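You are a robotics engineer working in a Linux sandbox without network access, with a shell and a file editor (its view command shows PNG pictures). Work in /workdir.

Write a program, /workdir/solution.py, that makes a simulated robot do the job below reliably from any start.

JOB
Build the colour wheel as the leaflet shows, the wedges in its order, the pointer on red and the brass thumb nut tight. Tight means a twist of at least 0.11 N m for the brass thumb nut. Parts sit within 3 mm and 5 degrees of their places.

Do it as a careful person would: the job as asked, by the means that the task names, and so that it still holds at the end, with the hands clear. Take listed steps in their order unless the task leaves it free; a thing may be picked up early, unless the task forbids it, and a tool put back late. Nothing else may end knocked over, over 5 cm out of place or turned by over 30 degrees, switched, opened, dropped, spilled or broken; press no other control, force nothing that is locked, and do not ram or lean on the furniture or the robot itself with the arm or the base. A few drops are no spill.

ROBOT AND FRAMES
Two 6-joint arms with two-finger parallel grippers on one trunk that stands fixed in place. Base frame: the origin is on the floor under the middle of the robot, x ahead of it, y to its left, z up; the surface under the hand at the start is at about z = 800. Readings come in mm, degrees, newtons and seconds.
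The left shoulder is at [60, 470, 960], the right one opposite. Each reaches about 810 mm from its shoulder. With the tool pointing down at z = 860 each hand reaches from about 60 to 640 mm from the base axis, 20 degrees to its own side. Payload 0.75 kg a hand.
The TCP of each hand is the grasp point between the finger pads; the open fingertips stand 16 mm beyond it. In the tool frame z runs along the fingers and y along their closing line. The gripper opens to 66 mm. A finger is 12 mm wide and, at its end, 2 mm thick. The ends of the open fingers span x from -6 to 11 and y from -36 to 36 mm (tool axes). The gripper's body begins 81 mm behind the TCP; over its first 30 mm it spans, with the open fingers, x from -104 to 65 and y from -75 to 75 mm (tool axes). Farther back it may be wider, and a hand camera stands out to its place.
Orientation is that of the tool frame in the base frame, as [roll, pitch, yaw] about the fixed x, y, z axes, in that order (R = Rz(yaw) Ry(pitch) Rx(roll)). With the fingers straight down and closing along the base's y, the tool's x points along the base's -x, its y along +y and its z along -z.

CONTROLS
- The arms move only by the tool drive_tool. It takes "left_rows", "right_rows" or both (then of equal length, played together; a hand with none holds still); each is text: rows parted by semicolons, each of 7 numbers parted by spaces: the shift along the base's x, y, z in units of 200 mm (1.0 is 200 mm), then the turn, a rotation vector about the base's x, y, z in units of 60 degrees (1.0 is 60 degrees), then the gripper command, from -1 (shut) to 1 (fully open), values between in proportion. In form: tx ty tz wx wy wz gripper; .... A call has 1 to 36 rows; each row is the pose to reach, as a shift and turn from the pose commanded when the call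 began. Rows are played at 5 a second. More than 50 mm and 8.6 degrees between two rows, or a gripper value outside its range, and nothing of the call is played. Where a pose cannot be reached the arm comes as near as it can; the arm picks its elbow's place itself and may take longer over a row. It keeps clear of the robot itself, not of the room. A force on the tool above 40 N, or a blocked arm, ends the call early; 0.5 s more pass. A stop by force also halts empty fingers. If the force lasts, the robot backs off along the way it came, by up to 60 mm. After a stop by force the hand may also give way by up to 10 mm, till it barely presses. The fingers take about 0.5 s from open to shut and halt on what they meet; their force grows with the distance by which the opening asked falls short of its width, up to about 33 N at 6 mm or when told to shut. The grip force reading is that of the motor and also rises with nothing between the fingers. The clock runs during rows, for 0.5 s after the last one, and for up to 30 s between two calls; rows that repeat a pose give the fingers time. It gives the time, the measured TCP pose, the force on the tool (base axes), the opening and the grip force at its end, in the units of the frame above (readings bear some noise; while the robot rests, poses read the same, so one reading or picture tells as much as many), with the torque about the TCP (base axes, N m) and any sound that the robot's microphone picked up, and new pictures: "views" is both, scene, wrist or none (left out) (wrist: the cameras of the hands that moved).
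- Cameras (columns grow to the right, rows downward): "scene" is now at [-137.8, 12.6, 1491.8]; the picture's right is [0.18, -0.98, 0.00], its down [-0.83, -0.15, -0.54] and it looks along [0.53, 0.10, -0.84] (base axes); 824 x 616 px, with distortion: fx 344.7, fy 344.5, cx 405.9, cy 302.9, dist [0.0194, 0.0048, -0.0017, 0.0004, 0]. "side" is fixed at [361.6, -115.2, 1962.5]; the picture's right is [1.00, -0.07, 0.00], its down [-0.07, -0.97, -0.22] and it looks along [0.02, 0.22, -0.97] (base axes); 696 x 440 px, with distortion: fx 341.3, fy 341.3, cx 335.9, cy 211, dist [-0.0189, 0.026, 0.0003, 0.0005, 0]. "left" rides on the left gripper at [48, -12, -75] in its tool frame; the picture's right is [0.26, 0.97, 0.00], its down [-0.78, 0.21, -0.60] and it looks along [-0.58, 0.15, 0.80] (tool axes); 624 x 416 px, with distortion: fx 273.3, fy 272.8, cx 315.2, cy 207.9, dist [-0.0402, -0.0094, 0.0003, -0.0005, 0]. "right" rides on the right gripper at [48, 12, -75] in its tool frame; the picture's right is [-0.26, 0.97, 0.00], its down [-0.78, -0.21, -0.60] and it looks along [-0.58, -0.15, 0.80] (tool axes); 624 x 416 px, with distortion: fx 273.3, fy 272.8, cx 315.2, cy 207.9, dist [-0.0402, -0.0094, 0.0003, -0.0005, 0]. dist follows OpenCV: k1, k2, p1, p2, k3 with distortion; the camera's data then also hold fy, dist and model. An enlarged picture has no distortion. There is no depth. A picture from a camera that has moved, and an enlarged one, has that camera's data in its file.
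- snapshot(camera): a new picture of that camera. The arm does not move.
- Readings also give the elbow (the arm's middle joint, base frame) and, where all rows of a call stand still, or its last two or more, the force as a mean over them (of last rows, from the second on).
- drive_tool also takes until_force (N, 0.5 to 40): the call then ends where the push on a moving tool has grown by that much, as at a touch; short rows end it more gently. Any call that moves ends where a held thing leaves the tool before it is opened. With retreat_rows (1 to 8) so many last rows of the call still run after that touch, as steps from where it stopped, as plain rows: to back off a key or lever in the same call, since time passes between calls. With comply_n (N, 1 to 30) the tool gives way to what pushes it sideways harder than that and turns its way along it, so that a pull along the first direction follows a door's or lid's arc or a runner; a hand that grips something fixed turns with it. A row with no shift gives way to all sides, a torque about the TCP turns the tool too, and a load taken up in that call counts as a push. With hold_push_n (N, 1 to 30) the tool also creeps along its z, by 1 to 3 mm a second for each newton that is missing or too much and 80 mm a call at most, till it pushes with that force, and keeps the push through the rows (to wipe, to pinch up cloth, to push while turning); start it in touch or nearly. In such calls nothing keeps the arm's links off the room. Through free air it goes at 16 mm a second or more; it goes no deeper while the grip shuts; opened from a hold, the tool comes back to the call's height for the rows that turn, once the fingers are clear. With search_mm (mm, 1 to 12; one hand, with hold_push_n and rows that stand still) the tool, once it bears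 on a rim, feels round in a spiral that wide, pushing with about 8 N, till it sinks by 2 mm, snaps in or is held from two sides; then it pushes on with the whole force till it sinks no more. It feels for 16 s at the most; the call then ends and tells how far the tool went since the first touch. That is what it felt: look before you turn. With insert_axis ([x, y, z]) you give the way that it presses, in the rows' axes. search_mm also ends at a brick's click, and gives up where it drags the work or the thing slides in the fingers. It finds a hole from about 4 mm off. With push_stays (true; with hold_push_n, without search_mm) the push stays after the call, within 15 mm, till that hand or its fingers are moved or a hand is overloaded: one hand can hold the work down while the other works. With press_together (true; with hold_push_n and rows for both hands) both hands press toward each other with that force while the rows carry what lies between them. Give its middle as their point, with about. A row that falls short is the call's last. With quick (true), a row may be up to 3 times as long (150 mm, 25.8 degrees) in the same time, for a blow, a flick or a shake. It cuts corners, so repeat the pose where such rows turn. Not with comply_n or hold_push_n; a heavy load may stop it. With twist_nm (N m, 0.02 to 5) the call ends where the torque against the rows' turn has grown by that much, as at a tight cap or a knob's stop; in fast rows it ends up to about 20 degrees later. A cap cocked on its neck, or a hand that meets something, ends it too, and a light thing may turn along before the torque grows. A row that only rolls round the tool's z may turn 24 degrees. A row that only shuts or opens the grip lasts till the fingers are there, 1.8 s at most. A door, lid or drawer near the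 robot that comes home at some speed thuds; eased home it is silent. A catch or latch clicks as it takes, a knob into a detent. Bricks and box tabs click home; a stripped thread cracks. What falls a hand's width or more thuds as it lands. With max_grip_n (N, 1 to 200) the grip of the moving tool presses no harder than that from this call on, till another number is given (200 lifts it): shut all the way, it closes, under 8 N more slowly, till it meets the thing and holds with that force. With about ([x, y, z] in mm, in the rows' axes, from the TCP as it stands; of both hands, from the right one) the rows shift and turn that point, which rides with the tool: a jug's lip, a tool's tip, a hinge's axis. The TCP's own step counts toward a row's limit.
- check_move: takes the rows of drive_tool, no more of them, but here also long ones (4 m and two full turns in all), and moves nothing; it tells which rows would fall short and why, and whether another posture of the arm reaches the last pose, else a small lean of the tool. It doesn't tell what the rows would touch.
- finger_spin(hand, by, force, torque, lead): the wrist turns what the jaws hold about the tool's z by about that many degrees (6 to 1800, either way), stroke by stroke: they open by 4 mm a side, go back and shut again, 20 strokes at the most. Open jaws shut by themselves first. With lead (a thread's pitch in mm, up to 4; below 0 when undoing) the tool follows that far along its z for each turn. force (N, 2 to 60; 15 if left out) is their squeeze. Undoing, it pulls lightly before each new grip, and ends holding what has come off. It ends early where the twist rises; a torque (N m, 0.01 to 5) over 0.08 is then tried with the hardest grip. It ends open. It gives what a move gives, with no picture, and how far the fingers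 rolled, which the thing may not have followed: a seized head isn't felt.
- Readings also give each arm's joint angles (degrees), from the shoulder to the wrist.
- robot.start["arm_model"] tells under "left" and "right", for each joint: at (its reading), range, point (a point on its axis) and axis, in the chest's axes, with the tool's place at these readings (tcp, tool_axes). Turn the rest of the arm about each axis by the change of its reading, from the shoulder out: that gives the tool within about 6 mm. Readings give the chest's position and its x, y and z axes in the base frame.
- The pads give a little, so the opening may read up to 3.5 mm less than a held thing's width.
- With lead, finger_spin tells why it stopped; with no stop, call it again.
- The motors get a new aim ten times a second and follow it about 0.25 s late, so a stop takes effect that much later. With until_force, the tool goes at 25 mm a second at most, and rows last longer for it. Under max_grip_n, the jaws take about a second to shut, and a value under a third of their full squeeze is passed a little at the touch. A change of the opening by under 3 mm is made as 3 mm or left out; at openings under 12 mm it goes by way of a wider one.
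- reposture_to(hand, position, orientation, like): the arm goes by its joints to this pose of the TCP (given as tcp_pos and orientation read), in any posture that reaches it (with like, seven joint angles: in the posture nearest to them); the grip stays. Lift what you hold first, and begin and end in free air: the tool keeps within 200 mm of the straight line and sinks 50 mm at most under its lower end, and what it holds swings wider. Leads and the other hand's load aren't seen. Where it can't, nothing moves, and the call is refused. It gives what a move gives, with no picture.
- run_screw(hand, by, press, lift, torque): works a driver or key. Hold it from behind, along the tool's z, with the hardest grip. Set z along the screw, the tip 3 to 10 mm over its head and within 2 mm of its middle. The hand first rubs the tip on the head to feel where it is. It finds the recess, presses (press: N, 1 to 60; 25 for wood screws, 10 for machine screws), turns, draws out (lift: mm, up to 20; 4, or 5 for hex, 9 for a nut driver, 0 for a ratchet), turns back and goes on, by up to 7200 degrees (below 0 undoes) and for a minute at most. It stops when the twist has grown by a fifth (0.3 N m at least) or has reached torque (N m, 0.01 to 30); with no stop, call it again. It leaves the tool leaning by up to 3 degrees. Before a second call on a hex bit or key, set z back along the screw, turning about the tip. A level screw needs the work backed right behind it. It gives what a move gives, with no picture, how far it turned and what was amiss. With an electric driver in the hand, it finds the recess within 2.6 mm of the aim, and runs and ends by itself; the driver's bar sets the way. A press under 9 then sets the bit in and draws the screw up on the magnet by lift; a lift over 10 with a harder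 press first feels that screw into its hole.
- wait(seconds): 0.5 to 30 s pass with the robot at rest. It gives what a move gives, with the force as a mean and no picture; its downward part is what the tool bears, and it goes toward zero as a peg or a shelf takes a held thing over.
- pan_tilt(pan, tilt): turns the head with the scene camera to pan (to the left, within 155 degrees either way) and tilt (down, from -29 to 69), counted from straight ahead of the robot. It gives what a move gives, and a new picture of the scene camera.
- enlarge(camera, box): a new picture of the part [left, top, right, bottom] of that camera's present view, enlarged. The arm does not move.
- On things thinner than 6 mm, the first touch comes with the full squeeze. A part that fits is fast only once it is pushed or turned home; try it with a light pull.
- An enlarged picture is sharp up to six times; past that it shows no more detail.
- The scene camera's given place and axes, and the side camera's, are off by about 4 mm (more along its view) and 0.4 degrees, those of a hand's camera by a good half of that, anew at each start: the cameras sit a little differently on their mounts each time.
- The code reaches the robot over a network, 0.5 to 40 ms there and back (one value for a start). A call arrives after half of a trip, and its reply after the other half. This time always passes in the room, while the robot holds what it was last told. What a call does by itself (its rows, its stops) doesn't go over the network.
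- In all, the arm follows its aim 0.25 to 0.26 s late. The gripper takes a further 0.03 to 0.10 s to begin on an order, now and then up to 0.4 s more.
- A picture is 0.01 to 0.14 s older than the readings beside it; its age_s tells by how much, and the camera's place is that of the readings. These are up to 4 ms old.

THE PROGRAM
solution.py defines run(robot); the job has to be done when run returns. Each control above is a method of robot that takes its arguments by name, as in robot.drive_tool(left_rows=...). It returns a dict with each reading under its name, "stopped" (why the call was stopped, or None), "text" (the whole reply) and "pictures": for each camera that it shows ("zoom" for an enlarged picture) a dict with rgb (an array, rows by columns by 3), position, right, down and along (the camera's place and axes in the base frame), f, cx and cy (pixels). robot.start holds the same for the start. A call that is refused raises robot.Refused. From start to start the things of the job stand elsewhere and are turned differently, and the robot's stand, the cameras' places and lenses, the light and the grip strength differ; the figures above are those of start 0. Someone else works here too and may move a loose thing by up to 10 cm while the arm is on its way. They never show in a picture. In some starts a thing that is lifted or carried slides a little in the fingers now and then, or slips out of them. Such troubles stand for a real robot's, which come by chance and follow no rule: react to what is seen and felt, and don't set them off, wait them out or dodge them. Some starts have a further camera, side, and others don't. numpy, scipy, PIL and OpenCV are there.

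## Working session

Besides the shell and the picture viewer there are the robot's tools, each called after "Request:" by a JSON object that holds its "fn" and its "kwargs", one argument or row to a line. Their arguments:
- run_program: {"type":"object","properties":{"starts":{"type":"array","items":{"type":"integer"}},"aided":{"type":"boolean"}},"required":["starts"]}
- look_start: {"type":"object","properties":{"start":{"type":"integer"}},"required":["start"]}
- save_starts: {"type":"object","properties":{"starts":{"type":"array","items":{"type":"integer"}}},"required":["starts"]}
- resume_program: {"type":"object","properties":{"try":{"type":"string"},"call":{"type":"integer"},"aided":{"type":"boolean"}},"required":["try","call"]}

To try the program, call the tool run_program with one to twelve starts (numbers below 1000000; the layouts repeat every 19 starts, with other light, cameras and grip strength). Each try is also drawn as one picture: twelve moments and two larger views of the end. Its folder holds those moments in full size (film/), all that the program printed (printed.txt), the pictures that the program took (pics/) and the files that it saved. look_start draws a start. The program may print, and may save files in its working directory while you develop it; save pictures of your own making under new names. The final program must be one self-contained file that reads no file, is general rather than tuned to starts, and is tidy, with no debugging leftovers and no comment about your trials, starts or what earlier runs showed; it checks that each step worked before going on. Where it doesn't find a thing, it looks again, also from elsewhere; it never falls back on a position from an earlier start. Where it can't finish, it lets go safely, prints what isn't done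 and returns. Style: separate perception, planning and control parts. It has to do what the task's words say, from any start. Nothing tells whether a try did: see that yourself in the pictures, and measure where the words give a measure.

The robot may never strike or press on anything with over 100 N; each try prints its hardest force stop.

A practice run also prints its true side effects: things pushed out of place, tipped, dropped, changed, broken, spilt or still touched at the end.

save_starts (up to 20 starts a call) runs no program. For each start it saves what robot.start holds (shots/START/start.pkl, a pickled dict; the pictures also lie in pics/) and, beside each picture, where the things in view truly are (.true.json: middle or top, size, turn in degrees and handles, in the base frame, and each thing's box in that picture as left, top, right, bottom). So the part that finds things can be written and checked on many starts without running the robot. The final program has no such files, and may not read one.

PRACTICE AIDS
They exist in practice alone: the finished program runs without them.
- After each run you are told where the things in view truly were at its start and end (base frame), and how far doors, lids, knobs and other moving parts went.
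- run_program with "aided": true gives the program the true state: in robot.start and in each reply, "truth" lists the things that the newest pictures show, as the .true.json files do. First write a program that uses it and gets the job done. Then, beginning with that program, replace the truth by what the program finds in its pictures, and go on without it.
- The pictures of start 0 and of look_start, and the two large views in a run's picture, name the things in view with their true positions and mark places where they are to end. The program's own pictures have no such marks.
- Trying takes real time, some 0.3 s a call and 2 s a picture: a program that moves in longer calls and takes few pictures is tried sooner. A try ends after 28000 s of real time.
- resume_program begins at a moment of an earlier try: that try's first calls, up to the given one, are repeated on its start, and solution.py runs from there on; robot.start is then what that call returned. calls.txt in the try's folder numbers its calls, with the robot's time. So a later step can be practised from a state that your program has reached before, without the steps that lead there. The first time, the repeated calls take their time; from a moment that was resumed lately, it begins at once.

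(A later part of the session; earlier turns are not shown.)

```bash
cd /workdir/runs/018_start13; cut -c1-170 log.txt | head -210
```

```text
CHECKPOINT 0 get_ready t 0.0 cpu 0
1 wheel 1.00 502 [516.2 -31.4 817.1] yaw -0.6
board [516.  -30.7 798.5] -0.592139687003975 0.6386556232754187
survey red 0.77 [ 628.3 -191.3  825.7] 7
survey orange 0.78 [411.7 156.7 830. ] 3
survey yellow 0.62 [564.3 226.7 820. ] 2
survey green 0.97 [ 467.1 -180.2  816.4] 2
survey teal 0.82 [632.4 118.7 825.1] 2
survey blue 0.85 [ 463.9 -324.5  818.1] 2
survey purple 0.62 [500.7 216.3 816.3] 1
survey pink 0.97 [ 561.2 -179.   816.7] 1
survey hub 0.95 [488.5 309.2 819.4] 1
survey pointer 0.94 [ 538.9 -414.9  815.2] 2
survey nut 0.39 [542.1 230.3 823.7] 47
mount 0.49613953 [-0.8  1.8  2.7]
2 tray l 0.93 354 [ 3.6 48.  -0.2] [-3.2  0.8  0.8] t 29.0
mount 0.4853675 [-2.9 -2.6  0.8]
3 tray r 0.98 336 [ 9.9 49.1 -7.3] [-2.5  0.3 -1.2] t 44.8
CHECKPOINT 18 <lambda> t 44.8 cpu 9
== plan red right 41.8 take lean 38 gap 66 spot [ 433.7 -249.8  825.7] tilt 15
4 part red 0.05/0.33 [ 637.2 -206.7  831.2] tilt 7.1 [  8.9 -15.5   5.5] [ 1.8  0.1 -1.2]
5 sighting red 0.48 [ 637.7 -241.9  806. ] 5
6 sighting red 0.79 [ 627.7 -245.4  817.5] 5
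== plan red right 40.3 take lean 31 gap 66 spot [ 433.7 -249.8  825.7] tilt 15
7 part red 0.97/0.97 [ 622.  -241.5  818.3] tilt 5.9 [-5.6  3.8  0.8] [5.9 2.9 3.2]
  neighbour pink 0.0 [-5.6  3.8  0.8] [-5.6  3.8  0.8]
8 part red 0.88/0.88 [ 621.5 -241.3  817.2] tilt 5.7 [-0.5  0.3 -1.1] [-0.6 -0.1 -0.3]
   at [ 1.   0.6 -0.3] [-0.2 -0.3 -0.1] F [0.5, -0.3, 3.1]
   shut 41.5 50.468037431535464 32.8
TROUBLE the fingers missed the red
CHECKPOINT 32 recover t 65.4 cpu 12
9 wheel 0.11 52 [544.1 -20.1 824. ] yaw 10.4
10 wheel 1.00 503 [522.5  25.7 817.1] yaw -0.8
board [516.  -30.4 798.3] -0.6158879839751639 0.6472899184028468
survey red 0.77 [ 628.8 -191.1  825.3] 7
survey orange 0.78 [413.  156.9 828.5] 3
survey yellow 0.57 [563.7 226.5 820.6] 2
survey green 0.97 [ 467.  -180.2  816.6] 2
survey teal 0.80 [633.2 118.8 824.4] 2
survey blue 0.84 [ 463.8 -324.4  818.2] 2
survey purple 0.59 [500.5 216.3 816.5] 1
survey pink 0.97 [ 560.7 -178.8  817.2] 2
survey hub 0.95 [488.5 309.2 819.4] 1
survey pointer 0.94 [ 538.8 -414.9  815.3] 2
survey nut 0.51 [543.6 232.5 822.5] 47
CHECKPOINT 41 <lambda> t 74.2 cpu 19
== plan red right 23.4 take lean 39 gap 66 spot [ 475.1 -110.   833.4] tilt 45
11 part red 0.03/0.32 [ 636.4 -194.9  836. ] tilt 4.4 [ 7.6 -3.8 10.7] [  2.1  -2.9 -10.6]
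12 sighting red 0.50 [ 615.5 -230.9  814.5] 89
13 sighting red 0.87 [ 626.8 -244.6  817.7] 5
== plan red right 26.2 take lean 41 gap 66 spot [ 475.1 -110.   833.4] tilt 45
14 part red 0.95/0.95 [ 623.6 -241.1  818.5] tilt 5.3 [-3.3  3.6  0.8] [4.9 1.2 1.9]
  neighbour pink 0.0 [-3.3  3.6  0.8] [-3.3  3.6  0.8]
15 part red 0.93/0.93 [ 621.  -239.6  816.9] tilt 6.5 [-2.6  1.5 -1.6] [0.7 1.  1.4]
   at [0.4 0.3 0.1] [-0.2  0.1  0.2] F [-17.0, -8.4, 2.6]
   shut 37.5 50.468037431535464 32.8
TROUBLE the fingers missed the red
CHECKPOINT 54 recover t 104.3 cpu 21
16 wheel 1.00 504 [522.3  25.6 817.4] yaw -0.8
board [515.9 -30.4 798.4] -0.6260513512662286 0.6395113983499342
survey red 0.72 [ 624.5 -190.1  827.5] 7
survey orange 0.77 [412.  156.7 829.7] 4
survey yellow 0.56 [562.9 226.3 821.4] 2
survey green 0.97 [ 467.2 -180.2  816.3] 2
survey teal 0.82 [633.1 118.9 824.5] 2
survey blue 0.84 [ 463.6 -324.3  818.4] 2
survey purple 0.60 [500.3 216.2 816.7] 1
survey pink 0.95 [ 559.9 -178.7  817.9] 2
survey hub 0.95 [488.1 309.  819.8] 1
survey pointer 0.94 [ 539.  -415.   815.2] 2
survey nut 0.47 [542.7 230.6 823.2] 47
CHECKPOINT 62 <lambda> t 113.1 cpu 29
== plan red right 23.2 take lean 38 gap 66 spot [ 475.  -109.9  833.4] tilt 45
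17 part red 0.04/0.32 [ 636.5 -205.2  829.1] tilt 7.9 [ 12.  -15.1   1.6] [ 1.1  0.8 -0.2]
18 sighting red 0.50 [ 634.6 -241.   807.2] 4
19 sighting red 0.97 [ 623.2 -243.5  821.1] 6
== plan red right 29.0 take lean 40 gap 66 spot [ 475.  -109.9  833.4] tilt 45
20 part red 0.96/0.96 [ 618.8 -238.5  817.3] tilt 6.1 [-4.5  5.  -3.7] [1.8 0.2 0.8]
  neighbour pink 0.0 [-4.5  5.  -3.7] [-4.5  5.  -3.7]
21 part red 0.93/0.93 [ 619.1 -239.5  816.8] tilt 6.8 [ 0.3 -1.  -0.5] [0.8 0.5 1.1]
   at [-0.5  0.4  0.4] [ 0.4  0.4 -0.2] F [-16.7, -7.9, 2.5]
   shut 36.9 50.468037431535464 32.5
TROUBLE the fingers missed the red
CHECKPOINT 75 recover t 144.4 cpu 33
22 wheel 1.00 504 [522.3  25.6 817.4] yaw -0.8
board [515.9 -30.3 798.4] -0.6364483732991633 0.6421896632110324
survey red 0.71 [ 623.9 -189.3  827.6] 6
survey orange 0.77 [411.6 156.7 830.1] 3
survey yellow 0.10 [560.7 208.4 820.1] 4
survey green 0.97 [ 466.8 -180.1  816.8] 2
survey teal 0.81 [633.8 119.  823.9] 2
survey blue 0.84 [ 463.5 -324.3  818.6] 2
survey purple 0.60 [500.2 216.2 816.9] 1
survey pink 0.96 [ 560.5 -178.8  817.4] 2
survey hub 0.93 [488.1 309.  819.8] 1
survey pointer 0.94 [ 539.  -415.   815.1] 2
survey nut 0.35 [551.8 205.3 824.5] 50
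CHECKPOINT 83 <lambda> t 153.2 cpu 42
== plan red right 23.2 take lean 40 gap 66 spot [ 475.  -109.8  833.4] tilt 45
23 part red 0.04/0.34 [ 637.7 -206.2  828. ] tilt 5.0 [ 13.7 -16.9   0.4] [-0.7 -0.8 -2.7]
24 sighting red 0.40 [ 613.2 -229.1  814.7] 89
25 sighting red 0.97 [ 621.3 -242.8  821.1] 6
== plan red right 32.1 take lean 40 gap 66 spot [ 475.  -109.8  833.4] tilt 45
26 part red 0.92/0.92 [ 616.4 -237.7  817.6] tilt 6.2 [-4.9  5.  -3.5] [ 1.  -0.1  0.1]
  neighbour pink 0.0 [-4.9  5.  -3.5] [-4.9  5.  -3.5]
27 part red 0.90/0.90 [ 617.6 -238.8  817.1] tilt 6.8 [ 1.2 -1.  -0.5] [0.8 0.5 1. ]
   at [ 1.2 -0.   1. ] [0.  0.3 0.1] F [-16.1, -7.5, 2.0]
   shut 38.1 50.468037431535464 33.2
TROUBLE the fingers missed the red
CHECKPOINT 96 recover t 186.1 cpu 46
28 wheel 1.00 504 [522.3  25.6 817.4] yaw -0.8
board [515.9 -30.2 798.4] -0.6477660671570914 0.6329961487133392
survey red 0.74 [ 623.9 -188.9  827.7] 5
survey orange 0.77 [411.6 156.7 830.2] 3
survey yellow 0.08 [559.7 220.2 824.7] 2
survey green 0.98 [ 467.4 -180.3  816.1] 2
survey teal 0.80 [633.8 118.3 823.6] 1
survey blue 0.84 [ 463.4 -324.2  818.6] 2
survey purple 0.61 [500.6 216.3 816.4] 1
survey pink 0.97 [ 560.6 -178.9  817.2] 2
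survey hub 0.95 [488.3 309.1 819.6] 1
survey pointer 0.94 [ 539.  -415.   815.1] 2
survey nut 0.50 [543.3 232.5 822.8] 47
CHECKPOINT 104 <lambda> t 194.9 cpu 55
== plan red right 23.2 take lean 40 gap 66 spot [ 475.  -109.7  833.4] tilt 45
29 part red 0.02/0.28 [ 638.6 -207.9  829.9] tilt 7.2 [ 14.6 -18.9   2.2] [  0.3   2.  -11.4]
30 sighting red 0.46 [ 614.1 -228.6  813.3] 90
31 sighting red 0.93 [ 621.7 -242.7  820.6] 6
== plan red right 32.8 take lean 41 gap 66 spot [ 475.  -109.7  833.4] tilt 45
32 part red 0.94/0.94 [ 620.6 -240.4  819.7] tilt 5.8 [-1.1  2.3 -0.9] [ 2.5 -0.2  0.8]
  neighbour pink 0.0 [-1.1  2.3 -0.9] [-1.1  2.3 -0.9]
33 part red 0.85/0.85 [ 620.7 -240.1  818.1] tilt 5.7 [ 0.1  0.3 -1.6] [-0.4 -0.  -0.3]
   at [-0.6 -0.5 -0.3] [0.1 0.7 0. ] F [-11.5, -7.2, 2.3]
   shut 36.6 50.468037431535464 32.6
TROUBLE the fingers missed the red
CHECKPOINT 118 recover t 228.6 cpu 58
34 wheel 1.00 504 [522.3  25.6 817.4] yaw -0.8
board [515.9 -30.4 798.4] -0.6244756872062641 0.6388786558889991
survey red 0.70 [ 618.4 -187.9  829.9] 6
survey orange 0.76 [411.1 156.6 830.7] 4
survey yellow 0.56 [563.9 226.6 820.4] 2
survey green 0.97 [ 467.2 -180.2  816.3] 2
survey teal 0.83 [634.2 118.4 823.3] 1
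survey blue 0.85 [ 463.6 -324.3  818.4] 2
survey purple 0.58 [500.1 216.1 816.9] 1
survey pink 0.95 [ 560.  -178.7  817.9] 2
survey hub 0.96 [488.6 309.3 819.2] 1
survey pointer 0.94 [ 539.  -415.   815.1] 2
survey nut 0.34 [543.8 230.3 823. ] 51
CHECKPOINT 126 <lambda> t 237.4 cpu 66
== plan red right 23.0 take lean 39 gap 66 spot [ 475.  -109.9  833.4] tilt 45
35 part red 0.05/0.38 [ 632.1 -206.9  834.3] tilt 10.9 [ 13.7 -19.    4.5] [ 2.   4.6 -8.3]
36 sighting red 0.48 [ 616.7 -228.3  814.1] 90
37 sighting red 0.90 [ 618.6 -242.6  821.8] 7
== plan red right 34.3 take lean 40 gap 66 spot [ 475.  -109.9  833.4] tilt 45
38 part red 0.89/0.89 [ 617.5 -239.9  820.3] tilt 6.2 [-1.1  2.7 -1.5] [ 2.6 -0.5  1. ]
  neighbour pink 0.0 [-1.1  2.7 -1.5] [-1.1  2.7 -1.5]
39 part red 0.94/0.94 [ 617.4 -239.9  818.9] tilt 6.4 [-0.1 -0.  -1.4] [-0.4  0.3 -0.1]
   at [-0.3 -0.2 -0.7] [0.4 0.1 0. ] F [-15.1, -9.8, 2.7]
   STOP 138 drive_tool stopped in row 2 (right hand): the held thing left the tool; the commanded pose is now the measured one
TROUBLE the right arm stopped early: stopped in row 2 (right hand): the held thing left the tool; the commanded pose is now the measured one
CHECKPOINT 138 recover t 265.7 cpu 68
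40 wheel 1.00 504 [522.3  25.6 817.4] yaw -0.8
board [515.9 -30.3 798.5] -0.64643739003721 0.6362198579612254
survey red 0.80 [ 620.3 -203.1  816.7] 3
survey orange 0.78 [415.4 157.4 825.7] 3
survey yellow 0.10 [545.2 220.8 813.7] 8
survey green 0.97 [ 467.1 -180.2  816.5] 2
survey teal 0.82 [634.2 118.4 823.4] 1
survey blue 0.84 [ 463.7 -324.4  818.3] 2
survey purple 0.59 [499.7 216.  817.3] 1
survey pink 0.97 [ 560.4 -178.9  817.5] 1
survey hub 0.91 [488.5 309.3 819.4] 1
survey pointer 0.94 [ 538.9 -415.   815.2] 2
survey nut 0.34 [539.3 229.6 818. ] 135
CHECKPOINT 147 <lambda> t 276.1 cpu 75
== plan red right 23.2 take lean 44 gap 66 spot [ 475.  -109.8  833.4] tilt 45
41 part red 0.02/0.41 [ 633.4 -192.1  830.1] tilt 6.6 [13.1 11.  13.4] [ 1.8  5.8 -7.2]
42 sighting red 0.67 [ 612.3 -273.9  818.2] 30
== plan red right 15.4 take lean 15 gap 65 spot [ 475.  -109.8  828.7] tilt 15
43 part red 0.10/0.22 [ 585.1 -263.6  814.8] tilt 31.8 [-27.2  10.3  -3.5] [1.7 0.3 8.6]
44 sighting red 0.85 [ 605.  -254.3  821.7] 2
== plan red right 19.5 take lean 34 gap 65 spot [ 475.  -109.8  828.7] tilt 15
45 part red 0.90/0.90 [ 595.  -248.4  820. ] tilt 2.2 [-10.    5.9  -1.7] [ 1.  -1.8  0.4]
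  neighbour pink 0.02 [ 7.3 -8.4 -2.8] [-10.    5.9  -1.7]
46 part red 0.86/0.86 [ 596.8 -249.6  819. ] tilt 2.5 [ 1.8 -1.2 -1. ] [0.2 1.1 0.4]
   at [ 0.2 -0.4  0.4] [-0.2 -0.3  0.2] F [-19.9, -6.3, 2.5]
   shut 48.0 47.0 32.4
47 held 0.74/0.74 37 [ 0.3  0.  18.1] [-0.2  0.   2.7] [ 1.   5.8 -1.2] gap 47.4
CHECKPOINT 163 place t 317.7 cpu 80
== plan red right 13.3  spot [ 475.  -109.8  828.4] tilt 15
CHECKPOINT 169 <lambda> t 334.8 cpu 80
== plan red left 4.3 take lean 35 gap 59 seat
48 part red 0.66/0.66 [ 469.2 -102.3  827.9] tilt 4.4 [-5.8  7.5  7.9] [-1.6  4.1  0.2]
  neighbour green 0.0 [-0.1 21.8 12. ] [-5.8  7.5  7.9]
  neighbour pink 0.07 [-3.2 -1.5 22.5] [-5.8  7.5  7.9]
49 part red 0.54/0.54 [ 468.5 -102.9  828.3] tilt 4.8 [-0.7 -0.6  0.4] [0.3 0.5 0.3]
   at [-0.1 -0.2 -0.6] [-0.  -0.  -0.2] F [-13.2, 19.1, 1.7]
   shut 45.6 47.0 33.1
50 held 0.45/0.50 28 [ 5.5  5.8 11.8] [ 5.4  5.8 -3.4] [2.2 2.5 1.9] gap 45.6
CHECKPOINT 181 place t 359.4 cpu 80
== plan red left 6.7  spot [439.  250.6 828.2] tilt 15
CHECKPOINT 186 <lambda> t 370.8 cpu 81
== plan red left 2.0 take lean 25 gap 65 seat
51 part red 0.90/0.90 [430.4 252.8 817.8] tilt 1.4 [-8.6  2.2 -2.2] [0.2 1.4 1.1]
  neighbour orange 0.0 [-8.6  2.2 -2.2] [-8.6  2.2 -2.2]
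  neighbour purple 0.05 [  5.7 -13.   -3.4] [-8.6  2.2 -2.2]
  neighbour hub 0.0 [-8.6  2.2 -2.2] [-8.6  2.2 -2.2]
52 part red 0.90/0.90 [432.1 253.5 816.6] tilt 1.7 [ 1.7  0.6 -1.2] [-0.1  0.2  0.2]
   at [-0.9  0.1  1.1] [0.1 0.2 0.1] F [1.2, -2.4, 5.5]
```

```bash
cd /workdir/runs/018_start13; cut -c1-150 log.txt | sed -n '210,400p' | grep -v -e '^survey' -e neighbour | head -120
```

```text
   at [-0.9  0.1  1.1] [0.1 0.2 0.1] F [1.2, -2.4, 5.5]
   shut 45.6 47.0 32.6
53 held 0.96/0.96 46 [ 1.1  0.7 17.4] [0.1 0.7 1.9] [ 0.8 -3.  -0. ] gap 45.6
CHECKPOINT 195 place t 381.4 cpu 81
== plan red left 1.4  seat
54 tray l 0.75 103 [  1.  -54.9   0.1] [-0.5  1.2 -0.8] t 386.9
55 held 0.96/0.96 46 [ 1.   0.3 17.8] [-0.1 -0.4  0.3] [-1.1  0.9 -0.3] gap 45.6
56 tray l 0.80 173 [ 1.9 -1.7  3. ] [ 0.4 -1.2  2.2] t 393.1
TROUBLE the red is not held so that it reaches its place
CHECKPOINT 199 recover t 393.1 cpu 82
57 held 0.95/0.95 44 [ 1.   0.1 17.6] [ 0.  -0.2 -0.1] [-0.   0.  -0.2] gap 45.6
58 wheel 1.00 503 [522.3  25.6 817.4] yaw -0.8
board [515.9 -30.2 798.5] -0.6525252248728831 0.6324525703367919
CHECKPOINT 207 place t 401.8 cpu 88
== plan red left 4.1  seat
59 held 0.91/0.91 44 [ 0.1  0.4 21.1] [-0.9  0.3  3.4] [-0.2  1.1 -0.1] gap 45.6
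60 tray l 0.81 169 [-1.7 -0.8 -0.6] [ 0.3 -0.3 -0.4] t 415.7
   at [-0.5 -0.5  1.9] [-0.  -0.5 -0.2] F [-16.6, 11.5, -0.2]
61 held 0.88/0.88 43 [ 0.3  0.5 20.7] [ 0.3  0.1 -0.4] [-0.7  0.4 -0.3] gap 45.6
62 tray l 0.78 136 [-0.3  0.1 -0.5] [-0.4 -0.3  0.3] t 419.1
   at [-0.9  0.3 -0.9] [ 0.  -0.2  0. ] F [22.6, -15.3, -2.5]
   at [-1.  -0.5  1.1] [ 0.  -0.1 -0.1] F [-22.5, 15.5, 0.9]
   at [ 1.   1.9 -0.2] [0.2 0.1 0.5] F [27.4, -18.1, -1.8]
   at [1.  1.1 1.9] [ 0.  -0.4  0.3] F [-23.3, 15.7, 1.7]
63 tray l 0.85 241 [-0.7  0.3  0.1] [-0.1 -0.1  0.1] t 431.1
64 SEAT red 0.85/0.85 off 0.8 [-0.5 -0.3  0.1] [ 0.1  1.  -0.1]
CHECKPOINT 221 <lambda> t 431.1 cpu 89
== plan orange left 32.0 take lean 3 gap 65 spot [437.7 130.7 820. ] tilt 0
65 part orange 0.80/0.80 [419.5 154.9 813.3] tilt 4.4 [  5.7  -2.1 -14.4] [ 3.1 -4.5 -1. ]
66 part orange 0.81/0.81 [419.5 155.  812.5] tilt 6.6 [-0.   0.1 -0.8] [ 1.5 -2.1  0.7]
   at [0.1 0.3 0. ] [0.2 0.3 0. ] F [2.6, -2.8, 3.3]
   shut 45.9 47.0 33.3
67 held 0.78/0.78 59 [ 3.3 -0.7 13.2] [-0.3 -0.7 -1.4] [ 0.6 -3.8  0.2] gap 45.9
CHECKPOINT 230 place t 446.4 cpu 90
== plan orange left 32.0  spot [579.8 309.1 820. ] tilt 0
CHECKPOINT 235 <lambda> t 457.2 cpu 90
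== plan orange left 34.0 take lean 0 gap 65 spot [580.  329.1 820. ] tilt 0
68 part orange 0.96/0.96 [580.9 308.3 815.3] tilt 1.7 [ 1.2 -0.8 -4.7] [-0.3  1.7 -1.5]
69 part orange 0.95/0.95 [581.2 307.9 814.3] tilt 3.2 [ 0.3 -0.4 -1. ] [ 0.5  1.4 -0.2]
   at [-1.6  1.  -1.4] [0.8 0.5 0.2] F [-7.2, 2.5, 3.4]
   shut 45.6 47.0 32.7
70 held 0.84/0.84 64 [ 2.9 -0.3 14.1] [-0.7 -0.3 -0.5] [-0.6  0.2 -0.2] gap 45.6
CHECKPOINT 246 place t 470.1 cpu 90
== plan orange left 34.0  spot [580.  329.1 820. ] tilt 0
CHECKPOINT 251 <lambda> t 480.9 cpu 90
== plan orange left 36.0 take lean 0 gap 65 spot [580.  329.1 820. ] tilt 0
71 part orange 0.79/0.79 [580.4 327.9 813.5] tilt 3.9 [ 0.4 -1.2 -6.5] [ 3.9 -0.5  0.6]
72 part orange 0.80/0.80 [580.6 328.3 813.3] tilt 6.3 [ 0.2  0.4 -0.3] [ 1.8 -2.2  0.6]
   at [ 0.  -0.4  0.6] [-0.5 -0.1 -0.2] F [-3.3, 0.6, 1.3]
   shut 45.6 47.0 32.9
73 held 0.81/0.81 62 [ 4.  -0.5 15.1] [ 0.4 -0.5  0.5] [-0.4 -3.5 -0.3] gap 45.6
CHECKPOINT 261 place t 492.1 cpu 91
== plan orange left 36.0  spot [600.  328.9 820. ] tilt 0
CHECKPOINT 266 <lambda> t 503.5 cpu 91
== plan orange left 38.0 take lean 0 gap 65 spot [580.  329.1 820. ] tilt 0
74 part orange 0.87/0.87 [600.8 330.2 815.3] tilt 2.9 [ 0.8  1.4 -4.7] [ 1.   2.8 -0.9]
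75 part orange 0.87/0.87 [600.5 329.5 814. ] tilt 2.8 [-0.3 -0.7 -1.3] [ 1.6 -3.8  0.1]
   at [-2.3  0.2 -1.9] [0.1 0.8 0.2] F [0.3, 0.3, -6.0]
   shut 45.9 47.0 32.9
76 held 0.73/0.73 56 [ 5.2 -0.  12.7] [ 1.6 -0.  -1.9] [-1.   4.1 -0.5] gap 45.9
CHECKPOINT 277 place t 516.3 cpu 92
== plan orange left 38.0  spot [580.  329.1 820. ] tilt 0
CHECKPOINT 282 <lambda> t 527.3 cpu 92
== plan orange left 40.0 take lean 0 gap 65 spot [580.  329.1 820. ] tilt 0
77 part orange 0.77/0.77 [580.6 327.3 813.6] tilt 3.9 [ 0.6 -1.7 -6.4] [ 3.8 -0.6 -0.9]
78 part orange 0.79/0.79 [580.7 327.4 813.4] tilt 6.3 [ 0.1  0.1 -0.2] [ 1.8 -2.2  0.6]
   at [-0.2  0.3 -1.2] [ 0.1  0.1 -0.2] F [5.3, -0.9, 2.7]
   shut 45.9 47.0 33.1
79 held 0.82/0.82 62 [ 2.7 -0.7 13.4] [-0.9 -0.7 -1.2] [-1.1 -0.8 -0.9] gap 45.9
CHECKPOINT 292 place t 539.0 cpu 93
== plan orange left 40.0  spot [580.  329.1 820. ] tilt 0
CHECKPOINT 297 <lambda> t 547.8 cpu 93
== plan orange left 42.0 take lean 0 gap 65 spot [580.  329.1 820. ] tilt 0
80 part orange 0.79/0.79 [581.1 329.1 813.3] tilt 4.4 [ 1.1  0.  -6.7] [ 4.3 -0.9  1.2]
81 part orange 0.79/0.79 [581.2 329.3 812.9] tilt 5.8 [ 0.2  0.2 -0.5] [ 1.1 -1.4  0.6]
   at [ 1.2 -0.1  0.4] [-0.  -0.   0.1] F [4.5, -2.2, 3.9]
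   shut 45.9 47.0 33.0
82 held 0.82/0.82 63 [ 4.1 -0.5 14.1] [ 0.5 -0.5 -0.5] [ 0.7 -4.1  0.1] gap 45.9
CHECKPOINT 306 place t 558.4 cpu 94
== plan orange left 42.0  spot [600.  328.9 820. ] tilt 0
CHECKPOINT 311 <lambda> t 569.6 cpu 94
== plan orange left 44.0 take lean 0 gap 65 spot [580.  329.1 820. ] tilt 0
83 part orange 0.83/0.83 [600.5 329.4 811.4] tilt 3.5 [ 0.5  0.5 -8.6] [ 3.3 -1.1 -0.9]
84 part orange 0.82/0.82 [601.9 328.8 814.2] tilt 4.8 [ 1.5 -0.6  2.8] [-3.8 -3.7  0.9]
   at [-0.2  0.1 -1.4] [-0.1 -0.1  0.1] F [-4.0, 1.3, 1.5]
   shut 45.9 47.0 32.6
85 held 0.78/0.78 58 [ 3.4  0.1 13.3] [-0.2  0.1 -1.3] [-1.7 -0.3 -0.4] gap 45.9
CHECKPOINT 320 place t 579.6 cpu 94
== plan orange left 44.0  spot [580.  329.1 820. ] tilt 0
CHECKPOINT 325 <lambda> t 590.6 cpu 94
== plan orange left 46.0 take lean 0 gap 65 spot [580.  329.1 820. ] tilt 0
86 part orange 0.78/0.78 [581.1 327.4 813.3] tilt 3.9 [ 1.1 -1.7 -6.7] [ 3.8 -0.6 -1.2]
87 part orange 0.79/0.79 [581.1 327.6 813.2] tilt 5.7 [ 0.   0.3 -0.1] [ 1.3 -1.8  0.6]
   at [-0.3  0.5 -0.3] [-0.1  0.1  0.2] F [-3.3, 0.8, 3.2]
   shut 45.9 47.0 32.9
88 held 0.82/0.82 62 [ 2.7 -0.7 14.1] [-0.9 -0.7 -0.5] [-1.2 -0.4 -0.6] gap 45.9
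CHECKPOINT 334 place t 601.2 cpu 95
== plan orange left 46.0  spot [580.  329.1 820. ] tilt 0
CHECKPOINT 339 <lambda> t 610.6 cpu 95
== plan orange left 48.0 take lean 0 gap 65 spot [580.  329.1 820. ] tilt 0
89 part orange 0.78/0.78 [579.5 331.6 813.8] tilt 5.3 [-0.5  2.5 -6.2] [ 4.9 -1.9  0.4]
90 part orange 0.77/0.77 [579.2 331.9 812.6] tilt 7.4 [-0.2  0.3 -1.2] [ 1.5 -1.7  0.8]
   at [0.3 0.2 0.7] [-0.   0.   0.1] F [5.0, -1.6, 5.2]
   shut 45.9 47.0 33.3
91 held 0.80/0.80 61 [ 2.7 -0.7 14.9] [-0.9 -0.7  0.3] [ 0.7 -1.  -0.7] gap 45.9
CHECKPOINT 348 place t 621.4 cpu 96
== plan orange left 48.0  spot [580.  329.1 820. ] tilt 0
CHECKPOINT 353 <lambda> t 635.6 cpu 96
== plan orange left 50.0 take lean 0 gap 65 spot [580.  329.1 820. ] tilt 0
92 part orange 0.88/0.88 [579.7 327.3 815.3] tilt 1.4 [-0.2 -1.8 -4.7] [ 1.1 -0.9 -1.6]
93 part orange 0.90/0.90 [579.3 327.8 814.4] tilt 0.9 [-0.5  0.5 -0.9] [-0.1  0.7  0.2]
   at [-0.1 -0.  -0. ] [ 0.1 -0.1 -0.1] F [3.9, -1.3, 4.8]
   shut 45.6 47.0 32.7
94 held 0.93/0.93 70 [ 3.   0.4 15.3] [-0.6  0.4  0.7] [ 0.4 -0.  -0. ] gap 45.6
CHECKPOINT 362 place t 646.4 cpu 97
== plan orange left 50.0  spot [580.  329.1 820. ] tilt 0
CHECKPOINT 367 <lambda> t 655.4 cpu 97
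== plan orange left 52.0 take lean 0 gap 65 spot [580.  329.1 820. ] tilt 0
95 part orange 0.89/0.89 [579.8 328.5 814.4] tilt 1.3 [-0.1 -0.6 -5.6] [-0.   1.3  1.1]
96 part orange 0.92/0.92 [579.9 329.  814. ] tilt 0.9 [ 0.1  0.5 -0.4] [ 0.7 -0.7  0.2]
```

```bash
cd /workdir/runs/018_start12; cut -c1-150 log.txt | grep -v -e '^survey' -e neighbour | grep -n -m1 'not to be seen'; cut -c1-150 log.txt | grep -v -e '^survey' -e neighbour | awk '/not to be seen/{c++} c<2' | tail -150
```

```text
418:TROUBLE the base is not to be seen
== plan hub left 0.6 take lean 14 gap 66 seat
141 part hub 0.99/0.99 [571.  361.7 825.9] tilt 2.5 [ 1.8 -1.3  1.6] [-0. -1.  0.]
142 part hub 1.00/1.00 [571.  362.4 825.7] tilt 2.7 [-0.   0.7 -0.1] [-1.4  1.  -0. ]
   at [ 0.5 -0.8  2.2] [-0.3 -0.5  0. ] F [2.6, -1.3, 2.6]
   shut 48.2 50.0 24.6
143 held 0.94/0.94 36 [ 3.8  0.8 15.7] [1.2 0.8 1.7] [-0.2 -1.8 -0.1] gap 48.2
CHECKPOINT 363 place t 745.9 cpu 61
== plan hub left 0.4  seat
144 tray l 0.87 214 [2.7 0.9 1. ] [ 0.4  0.1 -1. ] t 750.2
145 held 0.98/0.98 38 [ 4.5  0.6 15.5] [ 0.7 -0.2 -0.3] [-0.   2.1 -0. ] gap 48.2
146 tray l 0.81 195 [-0.1  1.1 -1.2] [-0.7  0.3  0.2] t 757.8
   at [ 0.7 -0.8  0.7] [-0.2 -0.1  0. ] F [-12.4, 10.4, -2.3]
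147 held 0.97/0.97 37 [ 4.6  0.6 15.3] [ 0.1 -0.  -0.1] [-0.2  0.5 -0. ] gap 48.2
148 tray l 0.79 201 [-0.5 -0.3 -0.1] [ 0.2 -1.  -0.6] t 763.0
   at [-0.  -0.4  0. ] [-0.1  0.   0.2] F [10.8, -9.1, -2.0]
   at [-1.1 -1.  -1.6] [-0.1  0.2  0. ] F [3.4, -3.0, 3.4]
   at [ 0.8  0.8 -1. ] [-0.1  0.1 -0.1] F [1.7, -2.8, 3.8]
   at [ 1.1 -0.   0.8] [ 0.2 -0.1 -0. ] F [6.6, -6.5, 9.2]
149 tray l 0.75 283 [0.1 0.4 0.3] [-0.6  0.   0.3] t 781.4
150 SEAT hub 1.00/1.00 off 0.6 [ 0.8 -0.4  2.3] [-0.6  0.7  5.9]
CHECKPOINT 384 <lambda> t 781.4 cpu 63
== plan pointer right 8.5 take lean 18 gap 48 spot [394. -53. 814.] tilt 0
151 part pointer 0.01/0.31 [ 626.3 -307.3  812.5] tilt 5.6 [19.3 -8.6  3.2] [ 1.6 -1.9 -0.2]
152 sighting pointer 0.64 [ 554.7 -330.5  814.3] 10
== plan pointer right 4.0 take lean 7 gap 36 spot [394. -73. 814.] tilt 0
153 part pointer 0.95/0.95 [ 554.9 -328.9  814.4] tilt 9.8 [0.2 1.5 0. ] [-1.5 -0.5  0.4]
154 part pointer 0.91/0.91 [ 555.7 -328.8  812.2] tilt 9.7 [ 0.8  0.2 -2.2] [ 1.1 -0.2 -0.2]
   at [-0.  -1.1 -0.9] [-0.9 -0.2 -0.3] F [-14.9, -4.5, 1.0]
   shut 17.1 18.0 24.8
155 held 0.93/0.93 46 [25.3  0.   9.9] [-2.  0. -1.] [ 1.1 -3.3  0.3] gap 17.1
CHECKPOINT 398 place t 814.2 cpu 72
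== plan pointer right 2.7  spot [394. -73. 814.] tilt 0
CHECKPOINT 403 <lambda> t 825.6 cpu 73
== plan pointer left 0.5 take lean 10 gap 36 seat
156 part pointer 0.00/0.00 [394. -73. 814.] tilt 0.0 [0. 0. 0.] [0. 0. 0.]
157 sighting pointer 0.91 [412.4 -31.6 815.1] 4
== plan pointer left 0.8 take lean 7 gap 30 seat
158 part pointer 0.90/0.90 [413.1 -30.7 817.8] tilt 5.6 [0.7 0.9 2.8] [ 0.  -6.4 -0.9]
159 part pointer 0.87/0.87 [413.3 -31.6 818.2] tilt 8.7 [ 0.3 -0.9  0.4] [ 1.5 -2.7 -0.2]
   at [ 0.6 -0.5 -0.1] [-0.1  0.2  0.1] F [-7.3, 12.7, 1.5]
   shut 17.4 18.0 24.7
160 held 0.85/0.85 41 [26.7  0.2 17.7] [0.5 0.2 0.3] [ 0.6  1.4 -0.1] gap 17.4
CHECKPOINT 417 place t 856.2 cpu 77
== plan pointer left 0.2  seat
161 held 0.84/0.84 45 [26.6  0.3 18.3] [-0.1  0.2  0.6] [ 0.9 -0.5  0.4] gap 17.4
162 tray l 0.73 140 [-0.1 -0.2  0.1] [0.2 0.8 0.1] t 859.4
   at [ 0.5  0.1 -0.5] [ 0.1 -0.1 -0. ] F [15.9, -18.3, 0.4]
163 held 0.80/0.80 42 [26.6  0.3 18.1] [ 0.   0.  -0.2] [ 0.1  0.1 -0.2] gap 17.1
164 tray l 0.74 132 [ 0.3 -0.4  0.2] [-0.1  0.3 -0.2] t 863.0
   at [ 0.1  0.2 -0.4] [ 0.3  0.2 -0.1] F [-14.1, 16.4, -2.2]
   at [ 0.5 -0.4  0.6] [-0.1 -0.1  0.1] F [16.2, -18.8, 0.0]
   at [0.7 0.5 1.1] [-0.1 -0.1  0.1] F [3.6, -4.6, 5.6]
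   at [0.6 0.3 2.9] [-0.1 -0.1  0.2] F [-2.3, 2.7, 3.9]
165 tray l 0.78 232 [-0.6  0.2 -0.1] [ 0.7 -0.7 -0.3] t 875.7
166 SEAT pointer 0.87/0.87 off 2.3 [0.7 0.7 1.9] [ 0.6  0.  -1. ]
CHECKPOINT 431 <lambda> t 875.7 cpu 80
== plan nut left 4.5 take lean 11 gap 46 seat
167 part nut 0.70/0.70 [596.9 172.6 820.4] tilt 26.8 [-0.6  1.8  4.1] [-1.1  2.8  0.2]
168 part nut 0.67/0.67 [596.2 173.1 819.8] tilt 27.5 [-0.7  0.5 -0.5] [ 0.2  0.7 -0.3]
   at [ 1.  -0.5  1.5] [-0.3 -0.2 -0.3] F [-3.0, 1.4, 3.2]
   shut 26.9 28.0 24.6
169 held 0.88/0.88 65 [ 4.2  0.5 12.3] [1.2 0.5 1.5] [ 0.1  0.6 -0.1] gap 26.9
CHECKPOINT 440 place t 895.1 cpu 81
== plan nut left 3.8  seat
170 held 0.92/0.92 71 [ 4.2  0.5 12.7] [-0.   0.   0.3] [-0.  -0.1  0. ] gap 26.9
171 tray l 0.81 298 [ 1.6 -1.   3.4] [-0.   0.3 -0.2] t 898.8
   at [ 0.8  0.3 -0.6] [ 0.3 -0.  -0.1] F [-4.8, 5.9, -0.5]
172 held 0.87/0.87 66 [ 4.1  0.5 12.8] [-0.1  0.   0.1] [ 0.  -0.1 -0. ] gap 26.9
173 tray l 0.78 282 [0.1 0.  0.1] [0.1 0.  0. ] t 903.8
   at [-0.1  0.1 -0.8] [-0.  -0.1  0.4] F [0.5, -0.9, 2.0]
   at [0.3 0.7 2.6] [-0.1 -0.3  0.4] F [0.4, -3.7, 8.0]
CHECKPOINT 457 tighten t 918.7 cpu 83
174 tray l 0.71 335 [-0.5  1.6 -3.7] [-0.7 -0.5  0.9] t 929.3
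175 SEAT nut 0.85/0.85 off 0.3 [-0.1 -0.3  8.7] [0.2 0.  5.9]
   at [-0.3  0.8  0.1] [0.  0.2 0.3] F [2.5, -2.2, 4.3]
   nut start q6 -155 lean 10.8 Tw 0.05 Fz 7.4 gap 27.7 [508.9  38.8 892.2]
   nut end q6 154 lean 10.2 Tw -0.04 Fz -1.4 gap 27.2 [504.1  35.8 890.9]
176 tray l 0.67 313 [-2.8 -1.5 -0.5] [-0.   0.3 -4.2] t 948.3
177 SEAT nut 0.87/0.87 off 0.3 [-0.4  0.2  8.2] [0.1 0.  5.9]
   at [-0.4  0.1  0.9] [ 0.2 -0.  -0.2] F [3.1, -3.1, 4.1]
   nut start q6 -155 lean 10.9 Tw -0.00 Fz 7.3 gap 27.4 [509.1  38.2 892.1]
   nut end q6 154 lean 10.4 Tw 0.00 Fz 6.1 gap 27.2 [505.2  35.9 890.4]
178 tray l 0.66 285 [-4.2 -0.6  0. ] [ 0.2  0.3 -4.1] t 965.7
179 SEAT nut 0.85/0.85 off 0.8 [-1.3  0.3  7. ] [ 0.1 -0.2  5.9]
   at [1.7 0.6 3.2] [ 0.1 -0.5 -1. ] F [17.9, -17.3, 0.5]
   nut start q6 -154 lean 11.0 Tw -0.01 Fz 9.2 gap 27.4 [508.7  38.2 893.7]
   nut end q6 156 lean 10.7 Tw -0.04 Fz 0.6 gap 27.2 [508.8  37.5 891.5]
180 tray l 0.63 279 [ 0.1  0.5 -0.4] [ 0.1  0.5 -0.2] t 988.2
181 SEAT nut 0.82/0.82 off 1.0 [-1.5  0.1  6. ] [-0.1 -0.8  5.9]
   at [ 0.1 -0.5  0.1] [-0.   0.2  0.2] F [16.0, -16.6, -1.2]
   nut start q6 -155 lean 10.3 Tw 0.02 Fz 1.2 gap 27.4 [506.5  41.1 891.2]
   nut end q6 154 lean 9.4 Tw -0.00 Fz 0.1 gap 27.2 [500.5  38.9 887.5]
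182 tray l 0.64 266 [-2.9  1.4  0.1] [-0.1  0.2 -4.9] t 1008.6
183 SEAT nut 0.79/0.79 off 1.1 [-1.9  0.2  4.9] [ 0.3 -0.5  5.9]
   at [-0.3 -0.1 -1.4] [0.1 0.3 0.4] F [-14.1, 14.3, -3.1]
   nut start q6 -155 lean 9.7 Tw 0.00 Fz 4.0 gap 27.4 [507.2  38.  888.7]
   nut end q6 154 lean 9.5 Tw -0.06 Fz 2.2 gap 26.9 [503.1  34.9 883.8]
184 tray l 0.61 265 [-5.9 -1.6 -0.3] [-0.2 -0.1 -3.5] t 1030.8
185 SEAT nut 0.85/0.85 off 0.6 [-1.  -0.1  4. ] [ 0.1 -0.7  5.9]
   at [-0.3  0.3 -0.3] [-0.1 -0.2  0.4] F [17.3, -17.7, -0.3]
   nut start q6 -155 lean 9.1 Tw -0.00 Fz 7.1 gap 27.2 [507.8  38.4 889.7]
   nut end q6 154 lean 8.5 Tw -0.03 Fz -0.5 gap 27.4 [503.2  35.2 887.6]
186 tray l 0.70 290 [-5.4 -1.5  0.1] [-0.1  0.  -4.7] t 1052.6
187 SEAT nut 0.86/0.86 off 0.4 [-1.1  0.1  2.8] [ 0.3 -0.8  5.9]
   at [0.5 0.4 0.5] [ 0.1 -0.1 -0.1] F [3.0, -4.2, 4.1]
   nut start q6 -155 lean 8.2 Tw -0.01 Fz -1.3 gap 27.2 [508.8  38.2 886.7]
   STOP 539 drive_tool stopped in row 16 (left hand): the torque grew by the amount asked; the commanded pose is now the measured one
   nut end q6 116 lean 7.9 Tw 0.06 Fz 1.0 gap 27.4 [507.4  38.1 884. ]
188 tray l 0.71 344 [-3.5 -2.3  0.2] [ 0.2 -0.7 -3.2] t 1073.9
189 SEAT nut 0.80/0.80 off 0.8 [-0.5  0.7  2.1] [-0.   0.3  5.9]
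   at [ 0.2 -0.7 -0.9] [ 0.2 -0.1  0.7] F [-15.5, 15.8, -1.5]
   twist 0.054 0.033 lag 0.68 Fz 1.2 gap 26.9 [512.7  36.2 886.2]
   twist 0.215 0.259 lag 0.88 Fz 2.8 gap 26.6 [512.7  35.8 886. ]
CHECKPOINT 563 inspect t 1093.1 cpu 92
190 wheel 0.39 329 [482.5  34.4 825.2] yaw 11.5
191 wheel 0.72 565 [485.   34.5 823.1] yaw 14.6
192 SEAT red 0.20/0.93 off 0.8 [-0.7  0.1  0.6] [-0.4 -1.4 -0. ]
193 SEAT orange 0.19/0.82 off 1.3 [0.3 0.7 0.3] [1.1 0.4 0.3]
194 SEAT yellow 0.34/0.99 off 0.7 [ 0.4  0.7 -1. ] [0.9 0.4 0.3]
195 SEAT green 0.18/0.99 off 0.9 [ 0.  1. -1.] [ 0.7 -1.  -0.3]
196 SEAT teal 0.00/0.00 off 0.0 [0. 0. 0.] [0. 0. 0.]
197 SEAT blue 0.00/0.00 off 0.0 [0. 0. 0.] [0. 0. 0.]
198 SEAT purple 0.00/0.00 off 0.0 [0. 0. 0.] [0. 0. 0.]
199 SEAT pink 0.00/0.00 off 0.0 [0. 0. 0.] [0. 0. 0.]
200 SEAT pointer 0.80/0.80 off 1.0 [-0.7 -0.2  0. ] [ -0.4  -1.1 -45.9]
201 SEAT nut 0.92/0.92 off 0.6 [-3.2  1.   3.9] [  0.   -0.7 -14.6]
CHECKPOINT 567 align_pointer t 1098.8 cpu 95
202 tray l 0.19 105 [35.8 35.   6.4] [ 0.5 -3.3  2.4] t 1107.7
TROUBLE the base is not where it was
CHECKPOINT 569 recover t 1107.7 cpu 95
203 wheel 0.42 291 [480.7  34.5 827.2] yaw 14.9
204 wheel 0.41 281 [481.   34.6 826.9] yaw 14.8
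205 wheel 0.42 286 [480.2  34.3 827.8] yaw 14.9
206 wheel 0.41 280 [482.9  37.5 827. ] yaw 14.7
207 wheel 0.41 280 [483.   37.5 826.9] yaw 14.7
208 wheel 0.41 283 [482.9  37.6 827.1] yaw 14.8
209 wheel 0.28 189 [477.8  31.5 827. ] yaw 18.2
210 wheel 0.43 295 [478.9  32.1 825.1] yaw 15.0
211 wheel 0.43 313 [477.4  31.5 827. ] yaw 14.7
TROUBLE the base is not to be seen
CHECKPOINT 587 recover t 1116.8 cpu 101
212 wheel 0.42 287 [480.8  34.5 827.1] yaw 14.8
213 wheel 0.41 283 [480.2  34.4 827.5] yaw 15.0
214 wheel 0.42 289 [479.9  34.3 828.1] yaw 15.0
215 wheel 0.40 278 [482.7  37.5 827.1] yaw 14.7
216 wheel 0.41 281 [483.   37.6 826.8] yaw 14.8
217 wheel 0.41 285 [482.4  37.6 827.5] yaw 14.8
218 wheel 0.27 189 [478.   31.6 827. ] yaw 18.9
219 wheel 0.42 294 [478.9  32.  825. ] yaw 15.0
220 wheel 0.43 311 [477.1  31.4 827.3] yaw 14.7
```

```bash
cd /workdir/runs/018_start16; cut -c1-150 log.txt | grep -v -e '^survey' -e neighbour | awk '/not where it was/{c++} c<3' | tail -95
```

```text
== plan pointer right 1.4  seat
111 held 0.77/0.77 40 [23.3 -0.1 22. ] [ 0.1  0.1 -1.1] [-0.4 -0.1 -0.2] gap 16.9
112 tray r 0.81 164 [-3.6  1.1  0.1] [-0.7  0.3  0.3] t 590.0
   at [0.6 0.1 0.4] [ 0.2 -0.2 -0. ] F [15.4, 24.4, 0.2]
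113 held 0.73/0.73 38 [23.3 -0.1 21.9] [ 0.   0.  -0.1] [-0.   0.7  0. ] gap 16.9
114 tray r 0.79 178 [-0.1 -0.2 -0.2] [ 0.2 -0.   0.1] t 592.5
   at [-0.1 -0.1 -1.6] [-0.5  0.4 -0.2] F [1.7, 3.2, 2.3]
   at [ 0.8  0.2 -0. ] [ 0.1 -0.1 -0.2] F [4.2, 7.6, -4.3]
   at [0.1 0.4 9.1] [ 0.1 -0.6 -0.5] F [2.6, 6.3, 13.3]
   at [-1.2  0.5  8.7] [-0.  -0.5 -0.3] F [-0.6, 6.2, 16.0]
   at [-0.6 -0.7  8.8] [ 0.1 -0.3 -0.4] F [-17.1, -22.9, 7.4]
   at [ 0.7 -0.7  8.7] [ 0.1 -0.4 -0.5] F [-0.7, 4.7, 14.7]
   at [ 1.1 -0.1  8.7] [ 0.5 -0.5  0.2] F [10.7, 20.5, 4.8]
   at [-0.1  0.4  2.8] [-0.  -0.3 -0. ] F [-10.0, -14.6, 2.5]
   at [-1.   0.2  2.8] [ 0.3 -0.3 -0.6] F [1.2, 6.4, 8.5]
115 tray r 0.71 259 [-0.5  0.2  0.2] [ 0.   0.7 -0.3] t 619.3
116 SEAT pointer 0.81/0.81 off 1.5 [-1.  -0.5  2.6] [-0.8  0.1 -0.3]
CHECKPOINT 332 <lambda> t 619.3 cpu 31
== plan nut left 1.5 take lean 12 gap 46 seat
117 part nut 0.77/0.77 [388.5 372.5 821.8] tilt 2.9 [-2.  -6.7  3. ] [ 0.6 -0.5  0. ]
118 part nut 0.74/0.74 [388.4 372.7 821.2] tilt 2.4 [-0.1  0.2 -0.5] [ 0.5  0.1 -0. ]
   at [-1.3  0.9 -2.1] [ 0.1  0.6 -0.1] F [1.0, -0.6, 3.2]
   shut 26.6 28.0 31.0
119 held 0.81/0.81 48 [2.4 0.5 7.5] [-0.   0.5 -2.5] [ 0.3  0.1 -0.1] gap 26.6
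CHECKPOINT 344 place t 643.9 cpu 32
== plan nut left 1.4  seat
120 held 0.95/0.95 56 [2.6 0.5 7.4] [ 0.2  0.  -0.1] [-0.2 -0.4  0.1] gap 26.6
121 tray l 0.73 247 [0.9 2.3 0.5] [-0.6  0.5  0.3] t 648.8
   at [-1.1 -0.1  0.8] [ 0.1 -0.   0.1] F [17.0, -24.0, 1.4]
122 held 0.92/0.92 54 [2.6 0.5 7.4] [-0.   0.   0.1] [-0. -0.  0.] gap 26.6
123 tray l 0.71 239 [-0.3 -0.2 -0. ] [0.2 0.4 0. ] t 651.4
   at [ 0.5 -0.4  1.1] [-0.2 -0.3 -0.1] F [-5.1, 7.5, 0.6]
   at [-0.5 -0.1  2.2] [-0.1 -0.   0. ] F [7.6, -12.8, 14.9]
CHECKPOINT 359 tighten t 667.1 cpu 34
124 tray l 0.64 333 [-1.1 -0.2 -2.6] [-0.7 -0.6  0.5] t 677.1
125 SEAT nut 0.77/0.77 off 0.1 [ 0.1 -0.2  9.6] [ 0.3 -0.1  0.6]
   at [-0.8  0.4  0.8] [0.2 0.1 0. ] F [-2.9, 4.5, -6.9]
   nut start q6 -155 lean 8.1 Tw -0.02 Fz 9.8 gap 27.0 [466.1  24.9 895.9]
   nut end q6 154 lean 7.4 Tw 0.00 Fz 5.9 gap 26.6 [462.7  23.8 895.6]
126 tray l 0.65 310 [-3.   0.4  0.3] [ 0.   0.3 -2.2] t 698.3
127 SEAT nut 0.84/0.84 off 0.5 [-0.6  0.   8.1] [ 0.3 -0.4  0.6]
   at [-1.9  2.4 -4.1] [ 0.1  0.3 -0. ] F [6.3, -7.4, -1.9]
   nut start q6 -155 lean 7.2 Tw -0.00 Fz 8.3 gap 27.4 [464.6  28.1 890.1]
   nut end q6 155 lean 6.4 Tw -0.06 Fz -0.1 gap 26.6 [460.5  27.1 887.2]
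128 tray l 0.61 293 [-0.6  2.5 -0.3] [ 0.2  0.2 -5.7] t 720.2
129 SEAT nut 0.79/0.79 off 0.6 [-0.8  0.1  7.9] [ 0.1 -0.5  0.6]
   at [-0.3  0.1 -0.4] [0.3 0.5 0.3] F [-8.9, 9.4, -0.4]
   nut start q6 -155 lean 6.8 Tw -0.01 Fz -0.6 gap 27.0 [465.6  23.8 890.5]
   nut end q6 155 lean 6.5 Tw -0.04 Fz 0.2 gap 26.6 [463.4  22.6 887.1]
130 tray l 0.57 261 [-2.8 -0.9 -0.4] [ 0.1  0.5 -1.9] t 741.3
131 SEAT nut 0.83/0.83 off 0.5 [-1.1  0.5  6.8] [-0.  -0.9  0.6]
   at [ 0.2  0.6 -3.3] [-0.1  0.   0. ] F [-2.5, 2.4, 1.5]
   nut start q6 -155 lean 6.9 Tw -0.00 Fz -2.3 gap 27.0 [465.3  25.3 888.8]
   nut end q6 155 lean 6.3 Tw -0.03 Fz 0.3 gap 26.6 [461.   23.  884.4]
132 tray l 0.52 227 [-6.2  0.  -2.4] [ 0.2  1.  -3.6] t 763.4
133 SEAT nut 0.77/0.77 off 0.4 [-0.6  0.2  8.2] [ 0.1 -1.4  0.6]
   at [-0.9  0.2  0.7] [ 0.   0.5 -0.3] F [-17.8, 20.5, -3.5]
   nut start q6 -155 lean 6.7 Tw -0.00 Fz 10.8 gap 27.4 [465.6  25.3 893.6]
   nut end q6 155 lean 5.9 Tw -0.05 Fz 0.2 gap 27.0 [459.4  22.3 889.9]
134 tray l 0.52 234 [-8.  -0.7 -3.3] [-0.   2.  -4.1] t 781.8
135 SEAT nut 0.52/0.52 off 0.5 [-0.1 -0.6 10. ] [ 0.3 -0.   0.6]
   at [-0.1  0.6  0.8] [-0.1 -0.  -0. ] F [19.5, -22.6, 0.9]
   nut start q6 -155 lean 8.1 Tw 0.00 Fz 0.8 gap 27.4 [465.2  26.  896.1]
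   nut end q6 155 lean 7.7 Tw -0.07 Fz 8.8 gap 27.4 [461.6  23.5 893.3]
136 tray l 0.51 225 [-2.   0.   2.4] [ 0.1 -1.1 -4.7] t 799.2
137 SEAT nut 0.58/0.58 off 0.9 [-1.1 -0.4  6.6] [-0.   0.1  0.6]
   at [-0.3 -0.9  1.2] [-0.1 -0.2 -0.5] F [18.9, -22.0, 1.0]
   nut start q6 -155 lean 6.8 Tw 0.02 Fz 10.7 gap 27.4 [464.5  23.5 892.3]
   nut end q6 155 lean 6.3 Tw -0.02 Fz 4.4 gap 27.0 [463.7  23.5 890.8]
138 tray l 0.54 248 [-1.4  1.   0.1] [-0.   0.2 -0.4] t 821.8
139 SEAT nut 0.56/0.56 off 1.5 [-1.5 -0.8  5.3] [ 0.2 -0.4  0.6]
   at [0.1 0.1 0.7] [-0.1  0.1 -0.1] F [-16.8, 21.0, -2.2]
   nut start q6 -155 lean 6.1 Tw -0.02 Fz -2.5 gap 27.4 [465.2  22.5 891.5]
   STOP 459 drive_tool stopped in row 3 (left hand): the torque grew by the amount asked; the commanded pose is now the measured one
   nut end q6 -118 lean 6.0 Tw 0.24 Fz 5.2 gap 26.6 [465.3  23.5 891.2]
TROUBLE the left arm stopped early: left hand out of reach, approached as far as the arm can
CHECKPOINT 460 recover t 831.4 cpu 43
140 wheel 0.35 276 [439.9  24.2 821.4] yaw -19.4
141 wheel 0.42 314 [437.5  25.1 821.8] yaw 20.4
142 wheel 0.71 559 [447.2  24.8 813.2] yaw -22.5
board [463.7  23.1 802.2] 0.21437985979010699 0.649887296837798
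CHECKPOINT 473 tighten t 843.3 cpu 48
143 tray l 0.31 190 [43.8 23.   1.2] [ 0.2 -4.8 10. ] t 855.1
TROUBLE the base is not where it was
CHECKPOINT 475 recover t 855.1 cpu 50
144 wheel 0.70 554 [446.9  24.8 813.5] yaw -22.5
board [463.5  23.1 802.1] 0.20540721063128428 0.6787748347876218
CHECKPOINT 483 tighten t 865.1 cpu 51
145 tray l 0.29 187 [44.6 23.4  1.6] [ 0.1 -5.3  7.4] t 872.6
TROUBLE the base is not where it was
CHECKPOINT 485 recover t 872.6 cpu 52
146 wheel 0.70 554 [446.9  24.8 813.5] yaw -22.5
board [463.5  23.1 802.1] 0.21122344789944805 0.666012248332571
CHECKPOINT 493 tighten t 882.6 cpu 54
147 tray l 0.23 145 [42.3 25.2  5.3] [-1.7 -1.3 12.5] t 890.1
```

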